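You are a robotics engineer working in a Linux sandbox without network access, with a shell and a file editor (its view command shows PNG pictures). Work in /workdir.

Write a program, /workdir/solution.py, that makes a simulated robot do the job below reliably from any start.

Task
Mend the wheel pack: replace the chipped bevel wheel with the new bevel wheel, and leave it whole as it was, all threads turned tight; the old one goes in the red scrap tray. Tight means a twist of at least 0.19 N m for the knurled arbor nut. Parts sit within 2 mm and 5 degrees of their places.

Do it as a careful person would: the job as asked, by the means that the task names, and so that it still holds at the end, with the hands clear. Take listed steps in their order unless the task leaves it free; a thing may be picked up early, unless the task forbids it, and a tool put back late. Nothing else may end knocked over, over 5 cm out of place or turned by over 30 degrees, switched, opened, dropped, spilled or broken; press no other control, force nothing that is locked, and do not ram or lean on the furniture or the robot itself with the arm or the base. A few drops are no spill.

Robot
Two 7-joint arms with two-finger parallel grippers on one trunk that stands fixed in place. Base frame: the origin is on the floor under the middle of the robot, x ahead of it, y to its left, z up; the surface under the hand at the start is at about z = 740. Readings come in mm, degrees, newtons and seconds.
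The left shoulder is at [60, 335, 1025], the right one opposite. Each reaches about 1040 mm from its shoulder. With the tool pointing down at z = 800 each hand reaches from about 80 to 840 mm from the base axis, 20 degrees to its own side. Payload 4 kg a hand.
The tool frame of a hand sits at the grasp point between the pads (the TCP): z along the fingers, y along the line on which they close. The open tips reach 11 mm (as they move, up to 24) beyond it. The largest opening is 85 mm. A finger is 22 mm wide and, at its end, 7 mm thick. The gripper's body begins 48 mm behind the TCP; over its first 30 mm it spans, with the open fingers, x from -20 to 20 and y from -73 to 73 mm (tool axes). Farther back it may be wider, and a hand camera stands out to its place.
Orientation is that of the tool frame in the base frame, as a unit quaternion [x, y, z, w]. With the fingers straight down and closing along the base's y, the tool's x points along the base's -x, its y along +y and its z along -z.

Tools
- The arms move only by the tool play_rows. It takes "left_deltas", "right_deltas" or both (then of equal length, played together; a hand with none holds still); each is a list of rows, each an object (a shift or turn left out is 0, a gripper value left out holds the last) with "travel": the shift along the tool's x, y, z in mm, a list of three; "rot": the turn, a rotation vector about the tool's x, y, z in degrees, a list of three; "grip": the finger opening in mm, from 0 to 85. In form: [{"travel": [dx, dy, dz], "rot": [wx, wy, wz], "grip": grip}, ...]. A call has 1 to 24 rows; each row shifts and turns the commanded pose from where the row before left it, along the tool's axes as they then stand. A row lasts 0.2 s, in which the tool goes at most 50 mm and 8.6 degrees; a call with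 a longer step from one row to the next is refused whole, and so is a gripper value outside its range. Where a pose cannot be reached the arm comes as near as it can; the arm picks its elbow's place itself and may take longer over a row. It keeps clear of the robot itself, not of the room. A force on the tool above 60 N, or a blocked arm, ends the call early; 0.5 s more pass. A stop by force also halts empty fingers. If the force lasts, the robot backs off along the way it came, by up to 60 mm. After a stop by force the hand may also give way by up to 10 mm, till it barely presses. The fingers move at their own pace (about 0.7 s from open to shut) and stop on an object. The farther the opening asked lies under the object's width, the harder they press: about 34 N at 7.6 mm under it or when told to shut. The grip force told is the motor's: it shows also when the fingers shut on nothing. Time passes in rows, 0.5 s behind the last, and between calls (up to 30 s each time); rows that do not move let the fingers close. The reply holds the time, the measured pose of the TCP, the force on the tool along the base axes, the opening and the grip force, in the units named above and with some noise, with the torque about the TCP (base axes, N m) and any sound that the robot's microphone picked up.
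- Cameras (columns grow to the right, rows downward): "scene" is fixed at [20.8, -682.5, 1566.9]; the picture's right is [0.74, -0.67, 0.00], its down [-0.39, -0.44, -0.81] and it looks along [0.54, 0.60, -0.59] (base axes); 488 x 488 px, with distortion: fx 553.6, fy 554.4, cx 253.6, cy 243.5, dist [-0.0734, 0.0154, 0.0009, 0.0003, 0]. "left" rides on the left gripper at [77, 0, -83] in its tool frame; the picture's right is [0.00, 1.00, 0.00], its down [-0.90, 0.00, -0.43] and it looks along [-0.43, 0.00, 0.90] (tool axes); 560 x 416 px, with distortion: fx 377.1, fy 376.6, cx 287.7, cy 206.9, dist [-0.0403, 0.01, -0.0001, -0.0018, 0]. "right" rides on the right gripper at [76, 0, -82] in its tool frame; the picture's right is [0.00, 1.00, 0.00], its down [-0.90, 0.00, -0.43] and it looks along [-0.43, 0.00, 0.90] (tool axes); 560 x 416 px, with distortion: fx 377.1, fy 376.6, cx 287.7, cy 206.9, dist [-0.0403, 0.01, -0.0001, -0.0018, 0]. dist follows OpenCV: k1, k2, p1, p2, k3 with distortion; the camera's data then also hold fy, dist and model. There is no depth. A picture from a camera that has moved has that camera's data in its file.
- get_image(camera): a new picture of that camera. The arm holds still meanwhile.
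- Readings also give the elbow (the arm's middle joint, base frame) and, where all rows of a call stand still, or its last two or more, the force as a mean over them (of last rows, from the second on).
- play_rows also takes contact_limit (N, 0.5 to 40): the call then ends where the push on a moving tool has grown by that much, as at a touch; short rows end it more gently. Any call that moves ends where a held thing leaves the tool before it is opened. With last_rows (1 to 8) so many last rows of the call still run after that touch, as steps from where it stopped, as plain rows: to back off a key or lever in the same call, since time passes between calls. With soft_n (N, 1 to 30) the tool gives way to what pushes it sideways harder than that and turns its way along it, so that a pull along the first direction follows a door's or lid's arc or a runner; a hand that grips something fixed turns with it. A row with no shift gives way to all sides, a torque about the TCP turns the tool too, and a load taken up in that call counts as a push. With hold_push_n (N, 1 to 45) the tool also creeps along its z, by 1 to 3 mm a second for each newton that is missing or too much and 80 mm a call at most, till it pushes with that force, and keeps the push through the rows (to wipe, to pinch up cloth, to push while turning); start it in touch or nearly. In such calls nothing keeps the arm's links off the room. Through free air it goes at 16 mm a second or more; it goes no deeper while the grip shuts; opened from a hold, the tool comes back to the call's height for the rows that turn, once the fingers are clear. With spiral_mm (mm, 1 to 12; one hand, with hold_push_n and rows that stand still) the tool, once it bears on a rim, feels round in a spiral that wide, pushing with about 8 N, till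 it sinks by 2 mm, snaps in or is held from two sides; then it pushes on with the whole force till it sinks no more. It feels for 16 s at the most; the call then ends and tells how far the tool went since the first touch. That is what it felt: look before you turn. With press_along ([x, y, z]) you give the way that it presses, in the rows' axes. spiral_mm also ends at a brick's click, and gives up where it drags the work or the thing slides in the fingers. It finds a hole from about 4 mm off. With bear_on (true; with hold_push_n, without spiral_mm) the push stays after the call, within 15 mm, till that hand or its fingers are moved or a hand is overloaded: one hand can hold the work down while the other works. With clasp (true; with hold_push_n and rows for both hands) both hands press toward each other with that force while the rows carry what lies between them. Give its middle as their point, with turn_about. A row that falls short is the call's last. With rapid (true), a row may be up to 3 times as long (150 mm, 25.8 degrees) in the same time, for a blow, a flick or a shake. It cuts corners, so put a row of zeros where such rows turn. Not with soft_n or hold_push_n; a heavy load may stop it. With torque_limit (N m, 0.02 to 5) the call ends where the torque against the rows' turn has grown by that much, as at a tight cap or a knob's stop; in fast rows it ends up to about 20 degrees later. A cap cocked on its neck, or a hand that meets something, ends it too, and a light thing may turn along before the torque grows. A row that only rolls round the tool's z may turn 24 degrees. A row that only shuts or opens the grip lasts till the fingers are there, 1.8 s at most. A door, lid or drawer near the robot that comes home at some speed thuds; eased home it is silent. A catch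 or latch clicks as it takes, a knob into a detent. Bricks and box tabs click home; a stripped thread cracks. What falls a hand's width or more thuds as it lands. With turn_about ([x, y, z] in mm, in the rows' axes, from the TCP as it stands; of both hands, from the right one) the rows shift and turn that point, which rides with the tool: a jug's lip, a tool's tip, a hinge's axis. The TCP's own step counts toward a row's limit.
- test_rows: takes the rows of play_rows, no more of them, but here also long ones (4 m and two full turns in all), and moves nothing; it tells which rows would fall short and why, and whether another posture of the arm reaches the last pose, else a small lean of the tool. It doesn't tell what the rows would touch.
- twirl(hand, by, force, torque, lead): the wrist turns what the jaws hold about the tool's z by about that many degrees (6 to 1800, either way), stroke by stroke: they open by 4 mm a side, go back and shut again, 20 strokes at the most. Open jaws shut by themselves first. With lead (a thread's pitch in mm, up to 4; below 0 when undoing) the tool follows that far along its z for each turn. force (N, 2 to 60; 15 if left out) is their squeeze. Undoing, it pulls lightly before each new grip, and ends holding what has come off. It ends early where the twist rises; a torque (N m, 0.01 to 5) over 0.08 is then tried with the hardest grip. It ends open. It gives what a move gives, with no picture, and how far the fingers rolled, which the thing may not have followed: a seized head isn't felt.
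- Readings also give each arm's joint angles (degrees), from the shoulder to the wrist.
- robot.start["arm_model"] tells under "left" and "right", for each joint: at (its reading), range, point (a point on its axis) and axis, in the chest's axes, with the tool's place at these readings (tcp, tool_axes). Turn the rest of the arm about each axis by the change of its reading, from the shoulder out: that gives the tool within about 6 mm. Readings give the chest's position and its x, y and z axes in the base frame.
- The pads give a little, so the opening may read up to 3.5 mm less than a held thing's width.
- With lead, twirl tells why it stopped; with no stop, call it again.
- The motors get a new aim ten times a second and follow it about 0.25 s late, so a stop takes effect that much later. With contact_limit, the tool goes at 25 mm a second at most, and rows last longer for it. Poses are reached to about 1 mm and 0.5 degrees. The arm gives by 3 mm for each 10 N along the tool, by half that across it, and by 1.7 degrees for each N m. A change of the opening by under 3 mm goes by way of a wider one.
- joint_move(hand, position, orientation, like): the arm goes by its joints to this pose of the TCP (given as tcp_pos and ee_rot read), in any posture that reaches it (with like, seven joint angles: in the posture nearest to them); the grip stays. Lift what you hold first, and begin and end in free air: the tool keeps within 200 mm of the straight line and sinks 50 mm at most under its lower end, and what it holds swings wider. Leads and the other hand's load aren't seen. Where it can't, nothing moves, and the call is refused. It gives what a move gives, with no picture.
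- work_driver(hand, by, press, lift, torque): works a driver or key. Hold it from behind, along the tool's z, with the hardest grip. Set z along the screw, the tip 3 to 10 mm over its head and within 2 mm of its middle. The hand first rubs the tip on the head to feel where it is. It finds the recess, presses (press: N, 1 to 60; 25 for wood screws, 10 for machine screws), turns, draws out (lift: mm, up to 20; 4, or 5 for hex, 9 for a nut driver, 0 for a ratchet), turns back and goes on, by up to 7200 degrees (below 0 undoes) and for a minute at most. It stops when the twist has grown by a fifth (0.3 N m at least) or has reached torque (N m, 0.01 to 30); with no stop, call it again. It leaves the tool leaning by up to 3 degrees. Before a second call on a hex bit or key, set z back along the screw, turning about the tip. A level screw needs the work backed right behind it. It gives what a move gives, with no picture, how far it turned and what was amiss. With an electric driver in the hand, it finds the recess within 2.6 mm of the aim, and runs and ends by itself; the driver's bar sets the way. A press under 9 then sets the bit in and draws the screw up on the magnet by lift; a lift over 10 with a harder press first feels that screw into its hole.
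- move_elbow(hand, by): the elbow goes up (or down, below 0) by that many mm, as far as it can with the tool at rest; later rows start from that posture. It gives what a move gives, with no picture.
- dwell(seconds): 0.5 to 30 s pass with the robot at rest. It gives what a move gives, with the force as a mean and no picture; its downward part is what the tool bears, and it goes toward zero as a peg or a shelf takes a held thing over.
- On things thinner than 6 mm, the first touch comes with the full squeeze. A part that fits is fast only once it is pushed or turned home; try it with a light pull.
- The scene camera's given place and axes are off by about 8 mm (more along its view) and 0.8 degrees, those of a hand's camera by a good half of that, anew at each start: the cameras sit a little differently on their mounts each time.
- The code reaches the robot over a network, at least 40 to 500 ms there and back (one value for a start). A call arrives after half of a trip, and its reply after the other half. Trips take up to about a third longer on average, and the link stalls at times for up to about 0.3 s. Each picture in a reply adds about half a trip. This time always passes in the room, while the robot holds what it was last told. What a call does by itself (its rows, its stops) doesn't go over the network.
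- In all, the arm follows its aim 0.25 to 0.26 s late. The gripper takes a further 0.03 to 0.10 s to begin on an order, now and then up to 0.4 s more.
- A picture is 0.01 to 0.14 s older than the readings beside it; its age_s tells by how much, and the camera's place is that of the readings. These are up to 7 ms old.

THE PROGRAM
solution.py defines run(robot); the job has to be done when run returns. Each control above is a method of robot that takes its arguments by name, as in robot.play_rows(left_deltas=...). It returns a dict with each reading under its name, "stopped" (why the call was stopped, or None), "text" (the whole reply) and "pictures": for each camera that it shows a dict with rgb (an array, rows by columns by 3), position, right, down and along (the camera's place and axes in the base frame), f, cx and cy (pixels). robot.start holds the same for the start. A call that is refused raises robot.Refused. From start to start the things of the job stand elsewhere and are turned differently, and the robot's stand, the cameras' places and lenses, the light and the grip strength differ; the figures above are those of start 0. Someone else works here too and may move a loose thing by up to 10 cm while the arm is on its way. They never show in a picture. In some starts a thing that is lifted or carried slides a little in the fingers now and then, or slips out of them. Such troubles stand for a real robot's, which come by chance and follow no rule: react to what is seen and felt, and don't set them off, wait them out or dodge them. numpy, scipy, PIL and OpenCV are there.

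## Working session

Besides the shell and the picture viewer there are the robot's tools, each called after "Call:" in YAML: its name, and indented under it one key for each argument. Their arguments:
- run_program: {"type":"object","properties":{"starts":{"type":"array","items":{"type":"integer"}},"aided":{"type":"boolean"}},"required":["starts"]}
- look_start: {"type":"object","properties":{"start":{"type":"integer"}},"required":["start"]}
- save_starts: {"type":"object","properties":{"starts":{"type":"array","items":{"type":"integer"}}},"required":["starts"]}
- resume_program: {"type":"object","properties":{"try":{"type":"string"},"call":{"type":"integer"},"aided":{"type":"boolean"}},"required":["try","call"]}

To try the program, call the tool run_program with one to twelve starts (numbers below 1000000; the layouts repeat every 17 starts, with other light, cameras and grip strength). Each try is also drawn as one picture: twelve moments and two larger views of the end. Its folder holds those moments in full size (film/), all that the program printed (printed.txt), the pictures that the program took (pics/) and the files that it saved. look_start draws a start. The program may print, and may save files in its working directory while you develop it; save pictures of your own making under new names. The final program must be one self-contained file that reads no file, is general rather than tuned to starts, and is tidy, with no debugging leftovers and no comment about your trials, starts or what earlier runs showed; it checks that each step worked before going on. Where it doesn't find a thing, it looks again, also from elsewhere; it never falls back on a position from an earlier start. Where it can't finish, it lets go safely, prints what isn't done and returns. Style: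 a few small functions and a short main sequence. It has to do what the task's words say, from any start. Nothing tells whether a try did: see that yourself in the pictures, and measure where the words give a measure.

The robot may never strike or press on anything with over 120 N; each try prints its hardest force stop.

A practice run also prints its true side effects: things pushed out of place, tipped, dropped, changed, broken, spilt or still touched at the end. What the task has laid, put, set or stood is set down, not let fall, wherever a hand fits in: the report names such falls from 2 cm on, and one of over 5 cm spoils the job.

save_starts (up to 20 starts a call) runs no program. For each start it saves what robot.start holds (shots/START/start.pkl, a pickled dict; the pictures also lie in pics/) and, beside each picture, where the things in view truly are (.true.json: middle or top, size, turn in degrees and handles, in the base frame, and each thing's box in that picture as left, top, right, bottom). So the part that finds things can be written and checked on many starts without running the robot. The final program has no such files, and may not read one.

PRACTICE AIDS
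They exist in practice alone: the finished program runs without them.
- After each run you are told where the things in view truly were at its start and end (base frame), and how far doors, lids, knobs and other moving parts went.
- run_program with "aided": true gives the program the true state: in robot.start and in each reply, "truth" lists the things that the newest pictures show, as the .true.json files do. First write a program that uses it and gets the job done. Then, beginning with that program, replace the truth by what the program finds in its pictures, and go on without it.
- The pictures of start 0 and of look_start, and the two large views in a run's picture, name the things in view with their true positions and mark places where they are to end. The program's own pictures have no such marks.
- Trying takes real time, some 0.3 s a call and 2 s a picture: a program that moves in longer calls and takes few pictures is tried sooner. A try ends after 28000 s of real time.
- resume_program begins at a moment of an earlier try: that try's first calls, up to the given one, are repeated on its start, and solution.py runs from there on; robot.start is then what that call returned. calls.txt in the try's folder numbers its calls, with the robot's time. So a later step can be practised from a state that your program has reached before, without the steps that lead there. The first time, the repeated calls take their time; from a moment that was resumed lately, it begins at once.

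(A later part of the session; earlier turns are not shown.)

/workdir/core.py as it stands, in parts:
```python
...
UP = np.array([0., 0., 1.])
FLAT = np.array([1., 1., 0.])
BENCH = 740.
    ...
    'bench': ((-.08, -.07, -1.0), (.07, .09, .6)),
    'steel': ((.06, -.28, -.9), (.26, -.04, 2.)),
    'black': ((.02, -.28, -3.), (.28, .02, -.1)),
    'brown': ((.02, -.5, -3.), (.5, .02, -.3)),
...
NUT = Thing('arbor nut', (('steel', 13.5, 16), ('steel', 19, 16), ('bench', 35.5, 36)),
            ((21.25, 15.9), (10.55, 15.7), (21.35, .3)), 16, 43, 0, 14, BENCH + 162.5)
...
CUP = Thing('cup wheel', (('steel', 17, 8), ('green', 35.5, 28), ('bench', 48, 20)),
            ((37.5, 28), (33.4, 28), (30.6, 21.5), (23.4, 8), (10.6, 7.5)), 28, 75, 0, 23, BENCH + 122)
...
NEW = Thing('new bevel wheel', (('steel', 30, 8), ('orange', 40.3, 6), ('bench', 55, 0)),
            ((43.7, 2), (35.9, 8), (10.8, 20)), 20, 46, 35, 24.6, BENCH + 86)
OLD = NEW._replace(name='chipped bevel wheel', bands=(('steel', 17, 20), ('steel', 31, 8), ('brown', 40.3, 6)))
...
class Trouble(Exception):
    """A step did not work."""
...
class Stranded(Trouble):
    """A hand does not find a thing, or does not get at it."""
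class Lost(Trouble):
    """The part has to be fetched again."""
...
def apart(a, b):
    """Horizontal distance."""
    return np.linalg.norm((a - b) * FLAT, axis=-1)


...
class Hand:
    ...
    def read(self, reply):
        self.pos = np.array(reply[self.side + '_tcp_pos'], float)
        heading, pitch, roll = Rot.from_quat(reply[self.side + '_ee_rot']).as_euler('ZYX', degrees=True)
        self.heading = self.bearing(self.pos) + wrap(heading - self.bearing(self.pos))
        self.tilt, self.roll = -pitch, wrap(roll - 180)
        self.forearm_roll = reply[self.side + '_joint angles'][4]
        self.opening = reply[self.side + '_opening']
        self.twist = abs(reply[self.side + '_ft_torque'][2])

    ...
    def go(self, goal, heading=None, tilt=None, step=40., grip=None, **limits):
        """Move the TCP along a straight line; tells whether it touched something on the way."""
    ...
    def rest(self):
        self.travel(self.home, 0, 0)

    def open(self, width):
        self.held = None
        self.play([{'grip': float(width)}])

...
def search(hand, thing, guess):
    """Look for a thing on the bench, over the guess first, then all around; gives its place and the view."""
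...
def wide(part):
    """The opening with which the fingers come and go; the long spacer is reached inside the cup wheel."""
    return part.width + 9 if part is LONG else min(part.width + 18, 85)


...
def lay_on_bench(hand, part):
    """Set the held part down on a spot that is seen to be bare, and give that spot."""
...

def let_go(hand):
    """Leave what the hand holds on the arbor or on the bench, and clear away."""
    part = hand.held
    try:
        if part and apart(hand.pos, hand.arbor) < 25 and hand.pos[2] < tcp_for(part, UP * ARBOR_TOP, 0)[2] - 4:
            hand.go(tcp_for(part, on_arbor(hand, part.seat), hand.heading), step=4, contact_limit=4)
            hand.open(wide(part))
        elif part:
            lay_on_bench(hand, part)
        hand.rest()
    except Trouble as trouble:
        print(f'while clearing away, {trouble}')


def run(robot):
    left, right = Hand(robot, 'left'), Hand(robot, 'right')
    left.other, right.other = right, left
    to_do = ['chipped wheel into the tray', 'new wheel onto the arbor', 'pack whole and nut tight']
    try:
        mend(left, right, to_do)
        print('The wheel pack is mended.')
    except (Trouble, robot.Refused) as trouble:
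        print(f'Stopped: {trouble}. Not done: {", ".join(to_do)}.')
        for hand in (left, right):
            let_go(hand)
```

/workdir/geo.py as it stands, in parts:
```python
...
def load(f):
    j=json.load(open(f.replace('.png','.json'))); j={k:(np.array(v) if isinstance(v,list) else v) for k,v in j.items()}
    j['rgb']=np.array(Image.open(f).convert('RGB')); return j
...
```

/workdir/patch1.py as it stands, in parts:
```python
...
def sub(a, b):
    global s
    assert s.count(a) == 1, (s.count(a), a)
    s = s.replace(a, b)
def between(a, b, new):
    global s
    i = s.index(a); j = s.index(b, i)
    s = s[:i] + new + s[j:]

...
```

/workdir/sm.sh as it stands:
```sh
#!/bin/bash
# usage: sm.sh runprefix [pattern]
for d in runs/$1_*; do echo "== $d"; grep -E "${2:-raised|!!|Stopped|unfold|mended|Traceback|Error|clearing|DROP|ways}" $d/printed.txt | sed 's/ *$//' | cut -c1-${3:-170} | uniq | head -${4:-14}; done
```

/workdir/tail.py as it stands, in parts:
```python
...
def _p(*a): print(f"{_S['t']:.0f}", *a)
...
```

```bash
cd /workdir && cat t19.py && timeout 500 python t19.py 2>&1 | tail -40; cat core.py tail.py > solution.py
```

```text
from dat2 import *
import json, collections
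np.set_printoptions(precision=2)
T=collections.defaultdict(list); Q=collections.defaultdict(list)
def note(v,t,foot,label):
    for c,r,z in t.bands:
        x=v.sample(v.tone,(foot+ring(r,z,32))[None])[0]
        if np.isnan(x).any() or c=='bench': continue
        T[t.name,c,r].append((np.median(x,0),v.share(c,foot,ring(r,z,32))[0],label))
for d,L in runs('02[23]_*'):
    for e in L:
        t=e['thing']
        if t is None or t in (TRAY,PACK) or not re.search(r'(search|take_from_bench):\w+$',e['tag']): continue
        f=tfoot(e,t); o=e['true'].get(NAMES.get(t.name,t.name))
        if f is None or f[2]>745 or 20<(o.get('tilt') or 0)<160: continue
        v=view(e)
        if apart(f,v.place)>170: continue
        foot,q=v.fit(t,f*FLAT+UP*BENCH,5); note(v,t,foot,(d[5:],e['pic']['n']))
        k='search' if 'search' in e['tag'] else 'close'
        Q[t.name,k].append((round(float(q),2),round(float(v.likeness(t.bands if k=='search' else [b for b in t.bands if b[0]!='bench'],foot,.6)[0]),2),d[5:],e['pic']['n']))
for s in range(100,160):
    P=pickle.load(open(f'shots/{s}/start.pkl','rb'))['pictures']
    for c in ('left','right'):
        v=View(P[c],np.zeros(6),bench_tone(P[c])); tr=json.load(open(f'shots/{s}/pics/000_{c}.true.json'))
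        tr=tr['things'] if isinstance(tr,dict) else tr
        for o in tr:
            t={'bevel wheel':NEW,'red scrap tray':TRAY}.get(o['name'])
            if t is None: continue
            f=np.r_[o['centre'][:2],BENCH]
            if np.isnan(v.sample(v.rgb,(f+ring(75))[None])).any(): continue
            if t is NEW:
                foot,q=v.fit(t,f,14); note(v,t,foot,(s,c)); Q[t.name,'start'].append((round(float(q),2),round(float(v.likeness(t.bands,foot,.6)[0]),2),s,c))
            else: note(v,t,f,(s,c))
for k,x in T.items():
    a=np.array([i[0] for i in x]); print(k,len(x),'min',a.min(0),'p5',np.percentile(a,5,axis=0),'p95',np.percentile(a,95,axis=0),'max',a.max(0),COLOURS[k[1]],[(round(float(i[1]),2),i[2]) for i in sorted(x,key=lambda i:i[1])[:2]])
for k,x in Q.items(): print(k,len(x),'lowq',sorted(x)[:2],'low like',sorted(x,key=lambda i:i[1])[:3])
('new bevel wheel', 'steel', 30) 136 min [ 0.12 -0.18 -0.15] p5 [ 0.13 -0.16  0.09] p95 [ 0.16 -0.1   0.85] max [ 0.21 -0.07  0.92] ((0.06, -0.28, -0.9), (0.26, -0.04, 2.0)) [(0.81, (155, 'right')), (0.84, (104, 'right'))]
('new bevel wheel', 'orange', 40.3) 135 min [ 0.23 -0.67 -0.54] p5 [ 0.48 -0.66 -0.38] p95 [ 0.59 -0.44 -0.06] max [ 0.6  -0.18 -0.01] ((0.28, -1.0, -2.0), (0.9, -0.36, 1.0)) [(0.31, (155, 'right')), (0.33, (104, 'right'))]
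('long spacer', 'black', 13.3) 63 min [ 0.12 -0.19 -1.38] p5 [ 0.13 -0.19 -1.29] p95 [ 0.16 -0.1  -0.17] max [ 0.16 -0.1  -0.16] ((0.02, -0.28, -3.0), (0.28, 0.02, -0.1)) [(0.83, ('022_start28', 158)), (0.9, ('023_start45', 257))]
('middle spacer', 'blue', 13.8) 45 min [-0.46  0.21 -0.76] p5 [-0.44  0.24 -0.68] p95 [-0.08  0.45  0.17] max [-0.03  0.46  0.21] ((-1.0, 0.17, -2.0), (0.08, 1.0, 1.0)) [(0.85, ('023_start45', 212)), (0.88, ('022_start28', 280))]
('cup wheel', 'steel', 17) 48 min [ 0.08 -0.17 -0.14] p5 [ 0.11 -0.17  0.04] p95 [ 0.17 -0.1   0.86] max [ 0.19 -0.1   0.87] ((0.06, -0.28, -0.9), (0.26, -0.04, 2.0)) [(1.0, ('022_start13', 243)), (1.0, ('022_start13', 247))]
('cup wheel', 'green', 35.5) 48 min [-0.15 -0.45 -0.47] p5 [-0.14 -0.45 -0.39] p95 [-0.12 -0.39 -0.11] max [-0.12 -0.38 -0.1 ] ((-0.4, -0.8, -2.0), (0.02, -0.22, 1.0)) [(1.0, ('022_start13', 243)), (1.0, ('022_start13', 247))]
('arbor nut', 'steel', 13.5) 113 min [ 0.1  -0.23 -0.42] p5 [ 0.11 -0.22 -0.34] p95 [ 0.16 -0.09  0.92] max [ 0.2  -0.07  0.96] ((0.06, -0.28, -0.9), (0.26, -0.04, 2.0)) [(0.72, ('022_start13', 370)), (1.0, ('022_start13', 285))]
('arbor nut', 'steel', 19) 113 min [ 0.1  -0.23 -0.36] p5 [ 0.11 -0.21 -0.3 ] p95 [ 0.16 -0.1   0.9 ] max [ 0.2  -0.07  0.95] ((0.06, -0.28, -0.9), (0.26, -0.04, 2.0)) [(0.66, ('022_start13', 370)), (1.0, ('022_start13', 285))]
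('red scrap tray', 'red', 58) 33 min [ 0.73 -0.22 -0.29] p5 [ 0.76 -0.2  -0.25] p95 [ 1.08 -0.15  0.04] max [ 1.12 -0.15  0.06] ((0.45, -0.34, -2.0), (1.5, 0.15, 1.0)) [(0.81, (105, 'left')), (0.93, (152, 'left'))]
('red scrap tray', 'red', 67) 32 min [ 0.83 -0.24 -0.45] p5 [ 0.85 -0.22 -0.41] p95 [ 1.15 -0.17 -0.13] max [ 1.2  -0.16 -0.11] ((0.45, -0.34, -2.0), (1.5, 0.15, 1.0)) [(0.68, (137, 'right')), (0.72, (147, 'left'))]
('new bevel wheel', 'search') 30 lowq [(0.7, 0.76, '023_start39', 15), (0.73, 0.77, '022_start5', 15)] low like [(0.7, 0.76, '023_start39', 15), (0.73, 0.77, '022_start5', 15), (0.73, 0.84, '023_start44', 15)]
('long spacer', 'search') 21 lowq [(0.56, 1.0, '022_start28', 321), (0.58, 1.0, '023_start36', 242)] low like [(0.6, 1.0, '022_start13', 133), (0.59, 1.0, '022_start13', 265), (0.62, 1.0, '022_start2', 144)]
('long spacer', 'close') 42 lowq [(0.5, 1.0, '022_start7', 307), (0.51, 1.0, '023_start36', 249)] low like [(0.65, 0.83, '022_start28', 158), (0.68, 0.9, '023_start45', 257), (0.56, 1.0, '022_start13', 137)]
('new bevel wheel', 'close') 31 lowq [(0.61, 0.73, '022_start28', 237), (0.73, 0.84, '022_start28', 250)] low like [(0.61, 0.73, '022_start28', 237), (0.76, 0.82, '023_start43', 175), (0.78, 0.84, '022_start21', 213)]
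('middle spacer', 'search') 15 lowq [(0.72, 1.0, '022_start28', 273), (0.73, 1.0, '023_start34', 237)] low like [(0.75, 1.0, '022_start13', 221), (0.79, 1.0, '022_start21', 244), (0.72, 1.0, '022_start28', 273)]
('middle spacer', 'close') 30 lowq [(0.55, 1.0, '022_start13', 229), (0.56, 0.88, '022_start28', 280)] low like [(0.58, 0.85, '023_start45', 212), (0.56, 0.88, '022_start28', 280), (0.62, 0.99, '023_start39', 170)]
('cup wheel', 'search') 16 lowq [(0.75, 1.0, '022_start28', 297), (0.76, 1.0, '023_start36', 218)] low like [(0.77, 1.0, '022_start13', 243), (0.78, 1.0, '022_start21', 263), (0.75, 1.0, '022_start28', 297)]
('cup wheel', 'close') 32 lowq [(0.66, 1.0, '022_start13', 249), (0.66, 1.0, '022_start7', 282)] low like [(0.69, 1.0, '022_start13', 247), (0.66, 1.0, '022_start13', 249), (0.78, 1.0, '022_start21', 267)]
('arbor nut', 'search') 41 lowq [(0.51, 0.37, '022_start13', 370), (0.77, 1.0, '023_start40', 127)] low like [(0.51, 0.37, '022_start13', 370), (0.8, 0.95, '022_start13', 373), (0.89, 1.0, '022_start13', 285)]
('arbor nut', 'close') 72 lowq [(0.55, 1.0, '023_start40', 135), (0.57, 1.0, '022_start7', 331)] low like [(0.61, 1.0, '022_start13', 289), (0.6, 1.0, '022_start13', 295), (0.64, 1.0, '022_start13', 339)]
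('new bevel wheel', 'start') 75 lowq [(0.48, 0.25, 155, 'right'), (0.54, 0.39, 101, 'right')] low like [(0.48, 0.25, 155, 'right'), (0.55, 0.28, 104, 'right'), (0.54, 0.39, 101, 'right')]
```

```bash
cd /workdir && sed -i "s/'black': ((.02, -.28, -3.), (.28, .02, -.1)),/'black': ((.02, -.28, -3.), (.28, .02, .05)),/; s/'steel': ((.06, -.28, -.9), (.26, -.04, 2.)),/'steel': ((.06, -.28, -.9), (.26, -.03, 2.)),/" core.py && grep -n "'black'\|'steel':" core.py | head -3 && cat core.py tail.py > solution.py && python -c "import solution"
```

```text
27:    'steel': ((.06, -.28, -.9), (.26, -.03, 2.)),
28:    'black': ((.02, -.28, -3.), (.28, .02, .05)),
46:LONG = Thing('long spacer', (('black', 13.3, 32), ('bench', 25, 16)),
```

Call:
run_program:
  starts: [38,40,42,46,47,48,49,50,51,52,53,54]
  aided: true

```text
start 38: the program ran to its end; ended at 702 s after 350 calls; force stops 0; side effects: none; picture: runs/027_start38/film.png
truly, at the start (base frame, mm): flute wheel middle [655.0, -22.0, 804.0], turned -90.0 degrees; bevel wheel middle [487.0, 76.0, 750.0], turned -118.0 degrees; middle spacer middle [655.0, -22.0, 854.0], turned -90.0 degrees; cup wheel middle [655.0, -22.0, 876.0], turned -90.0 degrees; long spacer middle [655.0, -22.0, 886.0], turned -90.0 degrees; knurled arbor nut middle [655.0, -22.0, 911.0], turned -90.0 degrees; chipped bevel wheel middle [655.0, -22.0, 836.0], turned -90.0 degrees; red scrap tray inside top [632.0, -359.0, 744.0], turned 103.0 degrees
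truly, at the end (base frame, mm): flute wheel middle [655.0, -22.0, 804.0], turned -90.0 degrees; short spacer middle [655.0, -22.0, 820.0], turned -90.0 degrees; bevel wheel middle [655.0, -22.0, 836.0], turned -168.0 degrees; cup wheel middle [655.0, -21.0, 876.0], turned -90.0 degrees; long spacer middle [655.0, -21.0, 886.0], turned -90.0 degrees; knurled arbor nut middle [655.0, -22.0, 911.0], turned -83.0 degrees; chipped bevel wheel middle [633.0, -354.0, 754.0], turned -119.0 degrees; red scrap tray inside top [632.0, -359.0, 744.0], turned 103.0 degrees; red scrap tray middle [632.0, -359.0, 754.0], turned -77.0 degrees

start 40: the program ran to its end; ended at 627 s after 378 calls; force stops 0; side effects: none; picture: runs/027_start40/film.png
truly, at the start (base frame, mm): flute wheel middle [605.0, 28.0, 804.0], turned -90.0 degrees; bevel wheel middle [525.0, 175.0, 750.0], turned -136.0 degrees; middle spacer middle [605.0, 28.0, 854.0], turned -90.0 degrees; cup wheel middle [605.0, 28.0, 876.0], turned -90.0 degrees; long spacer middle [605.0, 28.0, 886.0], turned -90.0 degrees; knurled arbor nut middle [605.0, 28.0, 911.0], turned -90.0 degrees; chipped bevel wheel middle [605.0, 28.0, 836.0], turned -90.0 degrees; red scrap tray inside top [597.0, -242.0, 744.0], turned 75.0 degrees
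truly, at the end (base frame, mm): flute wheel middle [605.0, 28.0, 804.0], turned -90.0 degrees; bevel wheel middle [605.0, 28.0, 836.0], turned 169.0 degrees; middle spacer middle [605.0, 28.0, 854.0], turned -81.0 degrees; cup wheel middle [605.0, 29.0, 876.0], turned -90.0 degrees; long spacer middle [605.0, 28.0, 886.0], turned -90.0 degrees; knurled arbor nut middle [605.0, 28.0, 911.0], turned 54.0 degrees; chipped bevel wheel middle [598.0, -239.0, 754.0], turned -114.0 degrees; red scrap tray inside top [597.0, -242.0, 744.0], turned 75.0 degrees; red scrap tray middle [597.0, -242.0, 754.0], turned -105.0 degrees

start 42: the program ran to its end; ended at 642 s after 347 calls; force stops 0; side effects: none; picture: runs/027_start42/film.png
truly, at the start (base frame, mm): flute wheel middle [555.0, 78.0, 804.0], turned -90.0 degrees; bevel wheel middle [586.0, 241.0, 750.0], turned -66.0 degrees; middle spacer middle [555.0, 78.0, 854.0], turned -90.0 degrees; cup wheel middle [555.0, 78.0, 876.0], turned -90.0 degrees; long spacer middle [555.0, 78.0, 886.0], turned -90.0 degrees; knurled arbor nut middle [555.0, 78.0, 911.0], turned -90.0 degrees; chipped bevel wheel middle [555.0, 78.0, 836.0], turned -90.0 degrees; red scrap tray inside top [528.0, -176.0, 744.0], turned 87.0 degrees; red scrap tray middle [528.0, -176.0, 754.0], turned -93.0 degrees
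truly, at the end (base frame, mm): flute wheel middle [555.0, 78.0, 804.0], turned -90.0 degrees; bevel wheel middle [555.0, 78.0, 836.0], turned -74.0 degrees; cup wheel middle [555.0, 78.0, 876.0], turned -90.0 degrees; long spacer middle [555.0, 78.0, 886.0], turned -93.0 degrees; knurled arbor nut middle [555.0, 78.0, 911.0], turned -76.0 degrees; chipped bevel wheel middle [525.0, -174.0, 754.0], turned -151.0 degrees; red scrap tray inside top [528.0, -176.0, 744.0], turned 87.0 degrees; red scrap tray middle [528.0, -176.0, 754.0], turned -93.0 degrees

start 46: the program ran to its end; ended at 711 s after 366 calls; force stops 0; side effects: none; picture: runs/027_start46/film.png
truly, at the start (base frame, mm): flute wheel middle [655.0, -22.0, 804.0], turned -90.0 degrees; bevel wheel middle [541.0, 70.0, 750.0], turned 171.0 degrees; middle spacer middle [655.0, -22.0, 854.0], turned -90.0 degrees; cup wheel middle [655.0, -22.0, 876.0], turned -90.0 degrees; long spacer middle [655.0, -22.0, 886.0], turned -90.0 degrees; knurled arbor nut middle [655.0, -22.0, 911.0], turned -90.0 degrees; chipped bevel wheel middle [655.0, -22.0, 836.0], turned -90.0 degrees; red scrap tray inside top [748.0, -276.0, 744.0], turned 76.0 degrees
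truly, at the end (base frame, mm): flute wheel middle [655.0, -22.0, 804.0], turned -90.0 degrees; short spacer middle [655.0, -21.0, 820.0], turned -90.0 degrees; bevel wheel middle [655.0, -22.0, 836.0], turned 169.0 degrees; middle spacer middle [655.0, -22.0, 854.0], turned -89.0 degrees; cup wheel middle [655.0, -22.0, 876.0], turned -90.0 degrees; long spacer middle [655.0, -22.0, 886.0], turned -90.0 degrees; knurled arbor nut middle [655.0, -22.0, 911.0], turned 59.0 degrees; chipped bevel wheel middle [749.0, -278.0, 754.0], turned -113.0 degrees; red scrap tray inside top [748.0, -276.0, 744.0], turned 76.0 degrees

start 47: the program ran to its end; ended at 653 s after 360 calls; force stops 0; side effects: none; picture: runs/027_start47/film.png
truly, at the start (base frame, mm): flute wheel middle [555.0, 28.0, 804.0], turned -90.0 degrees; bevel wheel middle [511.0, 180.0, 750.0], turned -106.0 degrees; middle spacer middle [555.0, 28.0, 854.0], turned -90.0 degrees; cup wheel middle [555.0, 28.0, 876.0], turned -90.0 degrees; long spacer middle [555.0, 28.0, 886.0], turned -90.0 degrees; knurled arbor nut middle [555.0, 28.0, 911.0], turned -90.0 degrees; chipped bevel wheel middle [555.0, 28.0, 836.0], turned -90.0 degrees; red scrap tray inside top [477.0, -182.0, 744.0], turned 103.0 degrees
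truly, at the end (base frame, mm): flute wheel middle [555.0, 28.0, 804.0], turned -90.0 degrees; bevel wheel middle [555.0, 28.0, 836.0], turned -159.0 degrees; cup wheel middle [555.0, 28.0, 876.0], turned -84.0 degrees; long spacer middle [555.0, 28.0, 886.0], turned -90.0 degrees; knurled arbor nut middle [555.0, 28.0, 911.0], turned -76.0 degrees; chipped bevel wheel middle [478.0, -183.0, 754.0], turned -158.0 degrees; red scrap tray inside top [477.0, -182.0, 744.0], turned 103.0 degrees; red scrap tray middle [477.0, -182.0, 754.0], turned -77.0 degrees

start 48: the program ran to its end; ended at 651 s after 368 calls; force stops 0; side effects: none; picture: runs/027_start48/film.png
truly, at the start (base frame, mm): flute wheel middle [605.0, 28.0, 804.0], turned -90.0 degrees; bevel wheel middle [580.0, 265.0, 750.0], turned 162.0 degrees; middle spacer middle [605.0, 28.0, 854.0], turned -90.0 degrees; cup wheel middle [605.0, 28.0, 876.0], turned -90.0 degrees; long spacer middle [605.0, 28.0, 886.0], turned -90.0 degrees; knurled arbor nut middle [605.0, 28.0, 911.0], turned -90.0 degrees; chipped bevel wheel middle [605.0, 28.0, 836.0], turned -90.0 degrees; red scrap tray inside top [612.0, -272.0, 744.0], turned 65.0 degrees; red scrap tray middle [612.0, -272.0, 754.0], turned -115.0 degrees
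truly, at the end (base frame, mm): flute wheel middle [605.0, 28.0, 804.0], turned -90.0 degrees; bevel wheel middle [605.0, 29.0, 836.0], turned 110.0 degrees; cup wheel middle [605.0, 28.0, 876.0], turned -95.0 degrees; long spacer middle [605.0, 28.0, 886.0], turned -137.0 degrees; knurled arbor nut middle [605.0, 28.0, 911.0], turned -76.0 degrees; chipped bevel wheel middle [615.0, -269.0, 754.0], turned -117.0 degrees; red scrap tray inside top [612.0, -272.0, 744.0], turned 65.0 degrees; red scrap tray middle [612.0, -272.0, 754.0], turned -115.0 degrees

start 49: the program ran to its end; ended at 639 s after 357 calls; force stops 0; side effects: none; picture: runs/027_start49/film.png
truly, at the start (base frame, mm): flute wheel middle [555.0, 28.0, 804.0], turned -90.0 degrees; bevel wheel middle [473.0, 167.0, 750.0], turned 123.0 degrees; middle spacer middle [555.0, 28.0, 854.0], turned -90.0 degrees; cup wheel middle [555.0, 28.0, 876.0], turned -90.0 degrees; long spacer middle [555.0, 28.0, 886.0], turned -90.0 degrees; knurled arbor nut middle [555.0, 28.0, 911.0], turned -90.0 degrees; chipped bevel wheel middle [555.0, 28.0, 836.0], turned -90.0 degrees; red scrap tray inside top [504.0, -246.0, 744.0], turned 84.0 degrees; red scrap tray middle [504.0, -246.0, 754.0], turned -96.0 degrees
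truly, at the end (base frame, mm): flute wheel middle [555.0, 28.0, 804.0], turned -90.0 degrees; bevel wheel middle [555.0, 28.0, 836.0], turned 62.0 degrees; middle spacer middle [555.0, 28.0, 854.0], turned -89.0 degrees; cup wheel middle [555.0, 28.0, 876.0], turned -89.0 degrees; long spacer middle [555.0, 28.0, 886.0], turned -90.0 degrees; knurled arbor nut middle [555.0, 28.0, 911.0], turned -78.0 degrees; chipped bevel wheel middle [503.0, -245.0, 754.0], turned -166.0 degrees; red scrap tray inside top [504.0, -246.0, 744.0], turned 84.0 degrees; red scrap tray middle [504.0, -246.0, 754.0], turned -96.0 degrees

start 50: the program ran to its end; ended at 690 s after 396 calls; force stops 0; side effects: none; picture: runs/027_start50/film.png
truly, at the start (base frame, mm): flute wheel middle [605.0, 28.0, 804.0], turned -90.0 degrees; bevel wheel middle [653.0, 252.0, 750.0], turned -13.0 degrees; middle spacer middle [605.0, 28.0, 854.0], turned -90.0 degrees; cup wheel middle [605.0, 28.0, 876.0], turned -90.0 degrees; long spacer middle [605.0, 28.0, 886.0], turned -90.0 degrees; knurled arbor nut middle [605.0, 28.0, 911.0], turned -90.0 degrees; chipped bevel wheel middle [605.0, 28.0, 836.0], turned -90.0 degrees; red scrap tray inside top [574.0, -175.0, 744.0], turned 66.0 degrees; red scrap tray middle [574.0, -175.0, 754.0], turned -114.0 degrees
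truly, at the end (base frame, mm): flute wheel middle [605.0, 28.0, 804.0], turned -90.0 degrees; bevel wheel middle [605.0, 29.0, 836.0], turned -32.0 degrees; middle spacer middle [605.0, 28.0, 854.0], turned -91.0 degrees; cup wheel middle [605.0, 28.0, 876.0], turned -90.0 degrees; long spacer middle [605.0, 28.0, 886.0], turned -95.0 degrees; knurled arbor nut middle [605.0, 28.0, 911.0], turned -73.0 degrees; chipped bevel wheel middle [573.0, -177.0, 754.0], turned -121.0 degrees; red scrap tray inside top [574.0, -175.0, 744.0], turned 66.0 degrees; red scrap tray middle [574.0, -175.0, 754.0], turned -114.0 degrees

start 51: the program ran to its end; ended at 605 s after 369 calls; force stops 0; side effects: none; picture: runs/027_start51/film.png
truly, at the start (base frame, mm): flute wheel middle [555.0, 28.0, 804.0], turned -90.0 degrees; bevel wheel middle [359.0, 107.0, 750.0], turned -114.0 degrees; middle spacer middle [555.0, 28.0, 854.0], turned -90.0 degrees; cup wheel middle [555.0, 28.0, 876.0], turned -90.0 degrees; long spacer middle [555.0, 28.0, 886.0], turned -90.0 degrees; knurled arbor nut middle [555.0, 28.0, 911.0], turned -90.0 degrees; chipped bevel wheel middle [555.0, 28.0, 836.0], turned -90.0 degrees; red scrap tray inside top [694.0, -284.0, 744.0], turned 72.0 degrees
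truly, at the end (base frame, mm): flute wheel middle [555.0, 28.0, 804.0], turned -90.0 degrees; bevel wheel middle [555.0, 28.0, 836.0], turned 149.0 degrees; middle spacer middle [555.0, 28.0, 854.0], turned -90.0 degrees; cup wheel middle [555.0, 28.0, 876.0], turned -152.0 degrees; long spacer middle [555.0, 28.0, 886.0], turned -90.0 degrees; knurled arbor nut middle [555.0, 28.0, 911.0], turned -75.0 degrees; chipped bevel wheel middle [693.0, -280.0, 754.0], turned -122.0 degrees; red scrap tray inside top [694.0, -284.0, 744.0], turned 72.0 degrees; red scrap tray middle [694.0, -284.0, 754.0], turned -108.0 degrees

start 52: the program ran to its end; ended at 601 s after 348 calls; force stops 0; side effects: none; picture: runs/027_start52/film.png
truly, at the start (base frame, mm): flute wheel middle [555.0, 78.0, 804.0], turned -90.0 degrees; bevel wheel middle [478.0, 210.0, 750.0], turned -74.0 degrees; middle spacer middle [555.0, 78.0, 854.0], turned -90.0 degrees; cup wheel middle [555.0, 78.0, 876.0], turned -90.0 degrees; long spacer middle [555.0, 78.0, 886.0], turned -90.0 degrees; knurled arbor nut middle [555.0, 78.0, 911.0], turned -90.0 degrees; chipped bevel wheel middle [555.0, 78.0, 836.0], turned -90.0 degrees; red scrap tray inside top [543.0, -259.0, 744.0], turned 76.0 degrees; red scrap tray middle [543.0, -259.0, 754.0], turned -104.0 degrees
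truly, at the end (base frame, mm): flute wheel middle [555.0, 78.0, 804.0], turned -90.0 degrees; bevel wheel middle [555.0, 78.0, 836.0], turned -131.0 degrees; middle spacer middle [555.0, 78.0, 854.0], turned -90.0 degrees; cup wheel middle [555.0, 78.0, 876.0], turned -89.0 degrees; long spacer middle [555.0, 78.0, 886.0], turned -91.0 degrees; knurled arbor nut middle [555.0, 78.0, 911.0], turned -71.0 degrees; chipped bevel wheel middle [546.0, -255.0, 754.0], turned -160.0 degrees; red scrap tray inside top [543.0, -259.0, 744.0], turned 76.0 degrees; red scrap tray middle [543.0, -259.0, 754.0], turned -104.0 degrees

start 53: the program ran to its end; ended at 583 s after 336 calls; force stops 0; side effects: none; picture: runs/027_start53/film.png
truly, at the start (base frame, mm): flute wheel middle [555.0, 78.0, 804.0], turned -90.0 degrees; bevel wheel middle [632.0, 208.0, 750.0], turned -174.0 degrees; middle spacer middle [555.0, 78.0, 854.0], turned -90.0 degrees; cup wheel middle [555.0, 78.0, 876.0], turned -90.0 degrees; long spacer middle [555.0, 78.0, 886.0], turned -90.0 degrees; knurled arbor nut middle [555.0, 78.0, 911.0], turned -90.0 degrees; chipped bevel wheel middle [555.0, 78.0, 836.0], turned -90.0 degrees; red scrap tray inside top [485.0, -112.0, 744.0], turned 99.0 degrees; red scrap tray middle [485.0, -112.0, 754.0], turned -81.0 degrees
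truly, at the end (base frame, mm): flute wheel middle [555.0, 78.0, 804.0], turned -90.0 degrees; bevel wheel middle [556.0, 78.0, 836.0], turned 180.0 degrees; cup wheel middle [555.0, 78.0, 876.0], turned -90.0 degrees; long spacer middle [555.0, 78.0, 886.0], turned -91.0 degrees; knurled arbor nut middle [555.0, 78.0, 911.0], turned -92.0 degrees; chipped bevel wheel middle [489.0, -115.0, 754.0], turned -142.0 degrees; red scrap tray inside top [485.0, -112.0, 744.0], turned 99.0 degrees; red scrap tray middle [485.0, -112.0, 754.0], turned -81.0 degrees

start 54: the program ran to its end; ended at 707 s after 359 calls; force stops 0; side effects: none; picture: runs/027_start54/film.png
truly, at the start (base frame, mm): flute wheel middle [555.0, 78.0, 804.0], turned -90.0 degrees; bevel wheel middle [553.0, 256.0, 750.0], turned -15.0 degrees; middle spacer middle [555.0, 78.0, 854.0], turned -90.0 degrees; cup wheel middle [555.0, 78.0, 876.0], turned -90.0 degrees; long spacer middle [555.0, 78.0, 886.0], turned -90.0 degrees; knurled arbor nut middle [555.0, 78.0, 911.0], turned -90.0 degrees; chipped bevel wheel middle [555.0, 78.0, 836.0], turned -90.0 degrees; red scrap tray inside top [487.0, -191.0, 744.0], turned 51.0 degrees; red scrap tray middle [487.0, -191.0, 754.0], turned -129.0 degrees
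truly, at the end (base frame, mm): flute wheel middle [555.0, 78.0, 804.0], turned -90.0 degrees; bevel wheel middle [555.0, 78.0, 836.0], turned -63.0 degrees; cup wheel middle [555.0, 78.0, 876.0], turned -91.0 degrees; long spacer middle [555.0, 78.0, 886.0], turned -89.0 degrees; knurled arbor nut middle [555.0, 78.0, 911.0], turned -76.0 degrees; chipped bevel wheel middle [490.0, -189.0, 754.0], turned -161.0 degrees; red scrap tray inside top [487.0, -191.0, 744.0], turned 51.0 degrees; red scrap tray middle [487.0, -191.0, 754.0], turned -129.0 degrees
```

```bash
cd /workdir; ./sm.sh 027 "" 200 24; python fk.py '027_*'
```

```text
== runs/027_start38
The wheel pack is mended.
== runs/027_start40
190 raised in unscrew Lost('the arbor nut slipped out of the fingers')
The wheel pack is mended.
== runs/027_start42
The wheel pack is mended.
== runs/027_start46
The wheel pack is mended.
== runs/027_start47
The wheel pack is mended.
== runs/027_start48
418 !! ['take_from_bench:cup'] ['heard: thud', 'stopped in row 8 (left hand): the held thing left the tool; the commanded pose is now the measured one']
418 raised in take_from_bench:cup Lost('the cup wheel slipped out of the fingers')
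The wheel pack is mended.
== runs/027_start49
The wheel pack is mended.
== runs/027_start50
361 !! ['take_from_bench:new'] ['stopped in row 8 (left hand): the held thing left the tool; the commanded pose is now the measured one']
361 raised in take_from_bench:new Lost('the new bevel wheel slipped out of the fingers')
383 !! ['thread_on:new'] ['heard: thud', 'stopped in row 6 (left hand): the held thing left the tool; the commanded pose is now the measured one']
383 raised in thread_on:new Lost('the new bevel wheel slipped out of the fingers')
394 raised in take_from_arbor:new Missed('the fingers missed the new bevel wheel')
The wheel pack is mended.
== runs/027_start51
236 !! ['take_from_arbor:cup'] ['stopped in row 14 (left hand): the held thing left the tool; the commanded pose is now the measured one']
236 raised in take_from_arbor:cup Lost('the cup wheel slipped out of the fingers')
405 !! ['thread_on:cup'] ['heard: thud', 'stopped in row 7 (left hand): the held thing left the tool; the commanded pose is now the measured one']
405 raised in thread_on:cup Lost('the cup wheel slipped out of the fingers')
The wheel pack is mended.
== runs/027_start52
240 !! ['take_from_arbor:cup'] ['stopped in row 8 (left hand): the held thing left the tool; the commanded pose is now the measured one']
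240 raised in take_from_arbor:cup Lost('the cup wheel slipped out of the fingers')
The wheel pack is mended.
== runs/027_start53
The wheel pack is mended.
== runs/027_start54
The wheel pack is mended.
027_start38 [655. -22.] max y-arbor 412 (194, '', array([ 137.2,  390.4, 1433.9]), array([ 447. ,  345.6, 1404.3]), array([-34.,  14., -41.,  85.,   9.,  84.,  -7.])) absmax [ 71  64  60 118  55 104 124]
027_start40 [604.  28.] max y-arbor 328 (215, '', array([ 138.3,  346.4, 1437.8]), array([ 449.6,  356. , 1394.3]), array([-8., 11., -5., 87.,  0., 82.,  3.])) absmax [ 97  58  64 124  51  89  96]
027_start42 [555.  78.] max y-arbor 304 (186, 'take_from_bench:new', array([ 351.7,  381.9, 1323.5]), array([ 414.2,  304. , 1025.3]), array([ -9.,  45., -18., 124.,  -2., -20.,  22.])) absmax [ 98  58  70 124  99  83 156]
027_start46 [655. -22.] max y-arbor 378 (1, '', array([ 139.8,  341. , 1437.6]), array([ 451.5,  356.2, 1399.3]), array([-4., 11.,  0., 86.,  0., 83.,  3.])) absmax [ 61  64  51 124  44 103 103]
027_start47 [555.  28.] max y-arbor 337 (235, 'take_from_bench:cup', array([ 216.2,  365.3, 1413.8]), array([ 401.5,  156.4, 1269.2]), array([-10.,  23., -50., 104.,  -9.,  61.,  93.])) absmax [106  56  70 126  89  86 156]
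027_start48 [605.  28.] max y-arbor 325 (153, '', array([ 140.4,  338.2, 1437.6]), array([ 452.1,  353.5, 1399.3]), array([-2., 11.,  2., 86.,  0., 84.,  4.])) absmax [ 88  59  65 122  56  90  86]
027_start49 [555.  28.] max y-arbor 358 (224, 'take_from_bench:cup/search:cup', array([ 237.7,  386.3, 1402. ]), array([ 400. ,  156.9, 1261.1]), array([-15.,  27., -59., 105.,  -2.,  58.,  87.])) absmax [ 98  56  69 126  88  85 155]
027_start50 [605.  28.] max y-arbor 360 (204, 'take_from_bench:new', array([ 355.8,  387.9, 1318.2]), array([ 477.4,  311.6, 1038.5]), array([-10.,  46., -18., 112., -10., -10.,  30.])) absmax [112  57  76 126  54  94 103]
027_start51 [554.  28.] max y-arbor 429 (229, 'take_from_bench:cup/search:cup', array([ 330. ,  457.1, 1321.5]), array([ 397.4,  155.8, 1262. ]), array([-23.,  46., -88., 105.,  26.,  63.,  57.])) absmax [ 66  56  88 115  76  87 154]
027_start52 [555.  78.] max y-arbor 330 (221, 'take_from_bench:cup/search:cup', array([ 214. ,  408.5, 1408.4]), array([ 381. ,  186.7, 1260.7]), array([-24.,  25., -65., 110.,  -2.,  53.,  77.])) absmax [ 70  58  69 127 100  84 157]
027_start53 [555.  78.] max y-arbor 301 (229, 'take_from_bench:long/search:long', array([ 170. ,  378.8, 1427.9]), array([ 428.1,  316.5, 1259.5]), array([-21.,  17., -29., 108., -19.,  61., 106.])) absmax [ 99  58  67 124 102  83 158]
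027_start54 [555.  78.] max y-arbor 285 (247, 'take_from_bench:long/search:long', array([ 169. ,  363.2, 1429.7]), array([ 427.9,  306.1, 1260.7]), array([-14.,  16., -22., 108., -22.,  62., 107.])) absmax [108  58  67 127  82  84 152]
```

```bash
cd /workdir && cp core.py old/core_027.py && cat patch3.py | head -20; cat drop.py; grep -h "screw_on" runs/027_start38/trace.txt | tail -12 | cut -c1-220
```

```text
exec(open('patch1.py').read().split("sub(\"\"\"# width")[0])
between("class View:", "    def sample", '''def tones(picture):
    """The smoothed picture, and each pixel's (log R/G, log B/G, log brightness)."""
    rgb = cv2.GaussianBlur(picture['rgb'].astype(np.float32), (0, 0), .8)
    r, g, b = np.log(rgb + 4).transpose(2, 0, 1)
    return rgb, np.dstack([r - g, b - g, (r + g + b) / 3])


def bench_tone(picture):
    """How a camera renders the bench, which is the bluer half of a picture from above."""
    tone = tones(picture)[1]
    blue = tone[..., 1] - tone[..., 0]
    return np.median(tone[blue >= np.median(blue)], axis=0)


class View:
    """A picture that is read at points of the base frame, with its colours relative to the bench's."""

    def __init__(self, picture, fix, bench):
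        self.picture = picture


# ---- practice only: flip the nut and lay the long spacer on its side on purpose to rehearse the recovery ----
_done = set()
_so, _lb = screw_on, lay_on_bench
def screw_on(hand, nut):
    if 'flip' not in _done:
        _done.add('flip'); _p('DROP flip')
        thread_on(hand, nut, hand.bearing(hand.arbor)); turn_over(hand, nut); raise Lost('rehearsal')
    return _so(hand, nut)
def lay_on_bench(hand, part):
    if part is LONG and 'side' not in _done:
        _done.add('side')
        rng = np.random.default_rng(int(abs(hand.arbor[0] * 1000)))
        g = part._replace(tilt=62); view = hand.look_down(hand.arbor, 490)
        for _ in range(3000):
            spot = hand.arbor + along(rng.uniform(70, 290)) * rng.uniform(110, 260)
            h = hand.headings(spot)[rng.integers(27)]
            if view.share('bench', spot, np.vstack([ring(20), ring(45)]))[0] > .95 and awkwardness(hand, g, spot, h) < 15: break
        reach_over(hand, g, spot, h)
        hand.go(tcp_for(g, spot, h) + UP * 70); hand.go(tcp_for(g, spot, h) - UP * 4, step=4, contact_limit=4)
        _p('DROP', part.name, hand.pos, 'heading', round(h), 'from arbor', spot - hand.arbor)
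        hand.open(50); hand.rise(); raise Lost('rehearsal')
    return _lb(hand, part)
337 677.5 screw_on:arbor r [655.3 -22.1 928. ] F[ 0.7 -0.2 -0.4] Tz -0.01 o53.3 q[ 28  57   3  35  -3  87 -64] [] []
338 681.6 screw_on:arbor r [655.7 -21.8 927.7] F[ 0.2  0.  -0.2] Tz 0.03 o53.3 q[ 23  59 -16  33  14  89  62] [] []
339 683.8 screw_on:arbor r [655.  -21.9 927.3] F[-0.2 -0.5 -0.3] Tz 0.02 o42.9 q[ 23  59 -16  33  14  89  62] [] []
340 684.9 screw_on:arbor r [655.  -21.6 927.7] F[ 0.2 -0.4  0.1] Tz -0.24 o42.2 q[ 23  59 -16  33  14  89  61] ['torque_limit'] ['stopped in row 2 (right hand): the torque grew by the amount asked; the commanded pose is 
342 687.7 screw_on:arbor r [655.  -21.7 927.7] F[ 0.9 -0.6  2. ] Tz 0.19 o42.2 q[ 23  59 -16  33  14  89  60] [] []
343 689.1 screw_on:arbor r [655.  -21.5 927.6] F[-0.7  0.2  2.3] Tz 0.08 o41.9 q[ 23  59 -16  33  14  89  58] [] []
344 690.6 screw_on:arbor r [655.  -21.4 927.5] F[1.2 0.1 2.5] Tz 0.08 o41.6 q[ 23  59 -15  33  13  89  56] [] []
345 692.1 screw_on:arbor r [654.9 -21.6 927.5] F[0.2 0.6 2.8] Tz 0.27 o41.6 q[ 24  59 -15  34  13  89  54] [] []
346 693.6 screw_on:arbor r [655.  -21.6 927.5] F[1.3 1.  3.1] Tz 0.3 o41.6 q[ 24  59 -15  34  13  89  52] [] []
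347 695.0 screw_on:arbor r [655.  -21.6 927.5] F[ 0.8 -0.6  2.4] Tz 0.37 o41.6 q[ 24  59 -14  33  12  89  51] [] []
348 696.3 screw_on:arbor r [655.2 -21.6 926.2] F[-0.5  0.3 -0.6] Tz 0.05 o61.2 q[ 24  59 -14  34  12  88  50] [] []
349 697.8 screw_on:arbor r [654.7 -22.1 990.1] F[-0.7  0.4 -1.8] Tz 0.03 o61.2 q[ 25  60 -14  19  12 102  52] [] []
```

View /workdir/runs/027_start50/film.png

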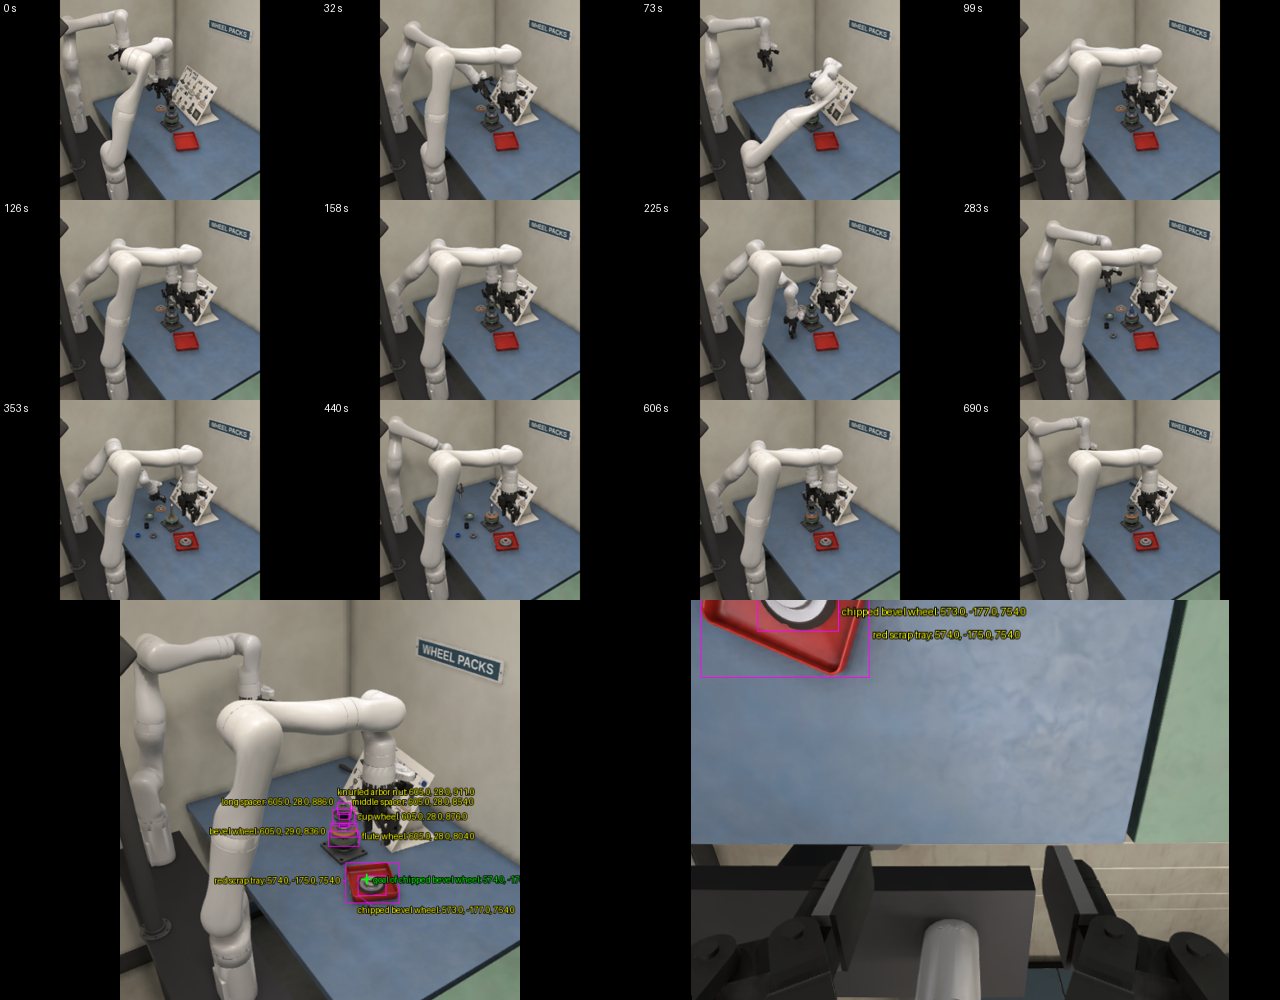

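```bash
cd /workdir && for d in runs/027_* runs/023_*; do echo -n "$d: "; grep "screw_on" $d/trace.txt | tail -9 | awk '{for(i=1;i<=NF;i++) if($i=="Tz") printf "%s ", $(i+1)}'; echo; done; python - <<'E'
import pickle
L=pickle.load(open('runs/027_start50/log.pkl','rb'))
for o in L[-1]['truth']:
    if 'nut' in o['name']: print(o)
E
head -12 patch1.py
```

```text
runs/027_start38: -0.24 0.19 0.08 0.08 0.27 0.3 0.37 0.05 0.03 
runs/027_start40: -0.01 0.04 0.04 0.01 0.04 -0.03 0.36 0.0 0.03 
runs/027_start42: 0.28 0.25 0.3 0.32 0.33 0.35 0.38 -0.04 0.04 
runs/027_start46: 0.0 -0.03 0.0 -0.12 0.32 0.31 0.36 -0.02 -0.02 
runs/027_start47: 0.21 0.23 0.27 0.25 0.31 0.32 0.37 -0.02 0.02 
runs/027_start48: 0.28 0.3 0.34 0.33 0.28 0.33 0.51 -0.02 0.01 
runs/027_start49: 0.19 0.23 0.22 0.29 0.31 0.32 0.36 0.0 0.0 
runs/027_start50: 0.12 0.17 0.21 0.22 0.25 0.29 0.36 0.03 0.03 
runs/027_start51: 0.01 -0.25 0.27 0.3 0.31 0.35 0.36 0.0 0.02 
runs/027_start52: 0.12 -0.01 -0.01 0.01 -0.17 0.34 0.36 0.01 0.0 
runs/027_start53: 0.21 0.28 0.34 0.35 0.32 0.3 0.42 0.0 0.01 
runs/027_start54: -0.01 0.01 -0.32 0.29 0.32 0.34 0.36 -0.02 -0.02 
runs/023_start34: 0.01 0.01 0.0 -0.05 0.34 0.25 0.56 0.0 0.03 
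runs/023_start35: -0.27 0.22 0.09 0.14 0.22 0.32 0.47 -0.03 0.0 
runs/023_start36: 0.2 0.24 0.26 0.3 0.3 0.34 0.37 0.02 0.01 
runs/023_start37: 0.21 0.27 0.25 0.34 0.32 0.32 0.37 0.0 0.02 
runs/023_start38: 
runs/023_start39: 0.25 0.24 0.33 0.35 0.35 0.28 0.51 0.0 0.0 
runs/023_start40: 
runs/023_start41: 0.2 0.32 0.31 0.32 0.34 0.35 0.47 -0.01 0.01 
runs/023_start42: 
runs/023_start43: 0.0 -0.01 -0.25 0.28 0.31 0.32 0.36 0.0 -0.01 
runs/023_start44: -0.29 0.32 0.3 0.32 0.31 0.34 0.79 0.01 -0.01 
runs/023_start45: 0.26 0.28 0.32 0.32 0.33 0.35 0.36 -0.03 0.01 
{'name': 'knurled arbor nut', 'centre': [605.0, 28.0, 911.0], 'size': [43.0, 43.0, 16.0], 'yaw': -59.0, 'tilt': 0, 'foot_top_z': [903.0, 919.0]}
import re
s = open('core.py').read()
def sub(a, b):
    global s
    assert s.count(a) == 1, (s.count(a), a)
    s = s.replace(a, b)
def between(a, b, new):
    global s
    i = s.index(a); j = s.index(b, i)
    s = s[:i] + new + s[j:]

sub("""# width: where it is gripped. tilt: of the tool then. tip: height of the finger tips over its foot.
```

```bash
cd /workdir && cat > patch4.py <<'E'
exec(open('patch1.py').read().split("sub(\"\"\"# width")[0])
sub("self.twist = abs(reply[self.side + '_ft_torque'][2])", "self.twist = reply[self.side + '_ft_torque'][2]")
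between("def let_go(hand):", "def run(robot):", '''def let_go(hand):
    """Leave what the hand holds on a free spot, or else on what is right under it, and clear away."""
    troubles = Trouble, hand.robot.Refused
    with suppress(*troubles):
        if hand.held and apart(hand.pos, hand.arbor) > 25:
            lay_on_bench(hand, hand.held)
    with suppress(*troubles):
        if hand.held:
            hand.go(hand.pos * FLAT + UP * (BENCH + 10), step=4, contact_limit=4)
    with suppress(*troubles):
        hand.open(wide(hand.held) if hand.held else hand.opening)
        hand.rest()


''')
open('core.py','w').write(s)
E
python patch4.py && sed -n '/^def let_go/,$p' core.py
```

```text
def let_go(hand):
    """Leave what the hand holds on a free spot, or else on what is right under it, and clear away."""
    troubles = Trouble, hand.robot.Refused
    with suppress(*troubles):
        if hand.held and apart(hand.pos, hand.arbor) > 25:
            lay_on_bench(hand, hand.held)
    with suppress(*troubles):
        if hand.held:
            hand.go(hand.pos * FLAT + UP * (BENCH + 10), step=4, contact_limit=4)
    with suppress(*troubles):
        hand.open(wide(hand.held) if hand.held else hand.opening)
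        hand.rest()


def run(robot):
    left, right = Hand(robot, 'left'), Hand(robot, 'right')
    left.other, right.other = right, left
    to_do = ['chipped wheel into the tray', 'new wheel onto the arbor', 'pack whole and nut tight']
    try:
        mend(left, right, to_do)
        print('The wheel pack is mended.')
    except (Trouble, robot.Refused) as trouble:
        print(f'Stopped: {trouble}. Not done: {", ".join(to_do)}.')
        for hand in (left, right):
            let_go(hand)
```

```bash
cd /workdir && cat > patch5.py <<'E'
exec(open('patch1.py').read().split("sub(\"\"\"# width")[0])
sub('''            hand.go(hand.pos * FLAT + UP * (BENCH + 10), step=4, contact_limit=4)
    with suppress(*troubles):
        hand.open(wide(hand.held) if hand.held else hand.opening)
        hand.rest()
''', '''            hand.go(hand.pos * FLAT + UP * (BENCH + 10), step=4, contact_limit=4)
            hand.open(wide(hand.held))
    with suppress(*troubles):
        hand.rest()
''')
open('core.py','w').write(s)
E
python patch5.py && cat > drop2.py <<'E'


# ---- practice only: rehearse the hand-over to the other hand, then giving up ----
_done = set()
_tb_, _lt, _th = take_from_bench, lay_in_tray, thread_on
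def take_from_bench(hand, part, place):
    if part in (NEW, CUP, OLD) and part.name not in _done:
        _done.add(part.name); _p('DROP stranded', part.name); search(hand, part, place); raise Stranded('rehearsal')
    return _tb_(hand, part, place)
def lay_in_tray(hand, part, tray):
    if 'tray' not in _done:
        _done.add('tray'); _p('DROP old on bench'); lay_on_bench(hand, part); raise Lost('rehearsal')
    return _lt(hand, part, tray)
def thread_on(hand, part, heading):
    if part is NUT and int(hand.fix[0] * 1000) % 2:
        _p('DROP give up in the air'); raise Trouble('rehearsal')
    r = _th(hand, part, heading)
    if part is NUT:
        _p('DROP give up on the arbor'); raise Trouble('rehearsal')
    return r
E
cat core.py tail.py drop2.py > solution.py && python -c "import solution"
```

```text
(no output)
```

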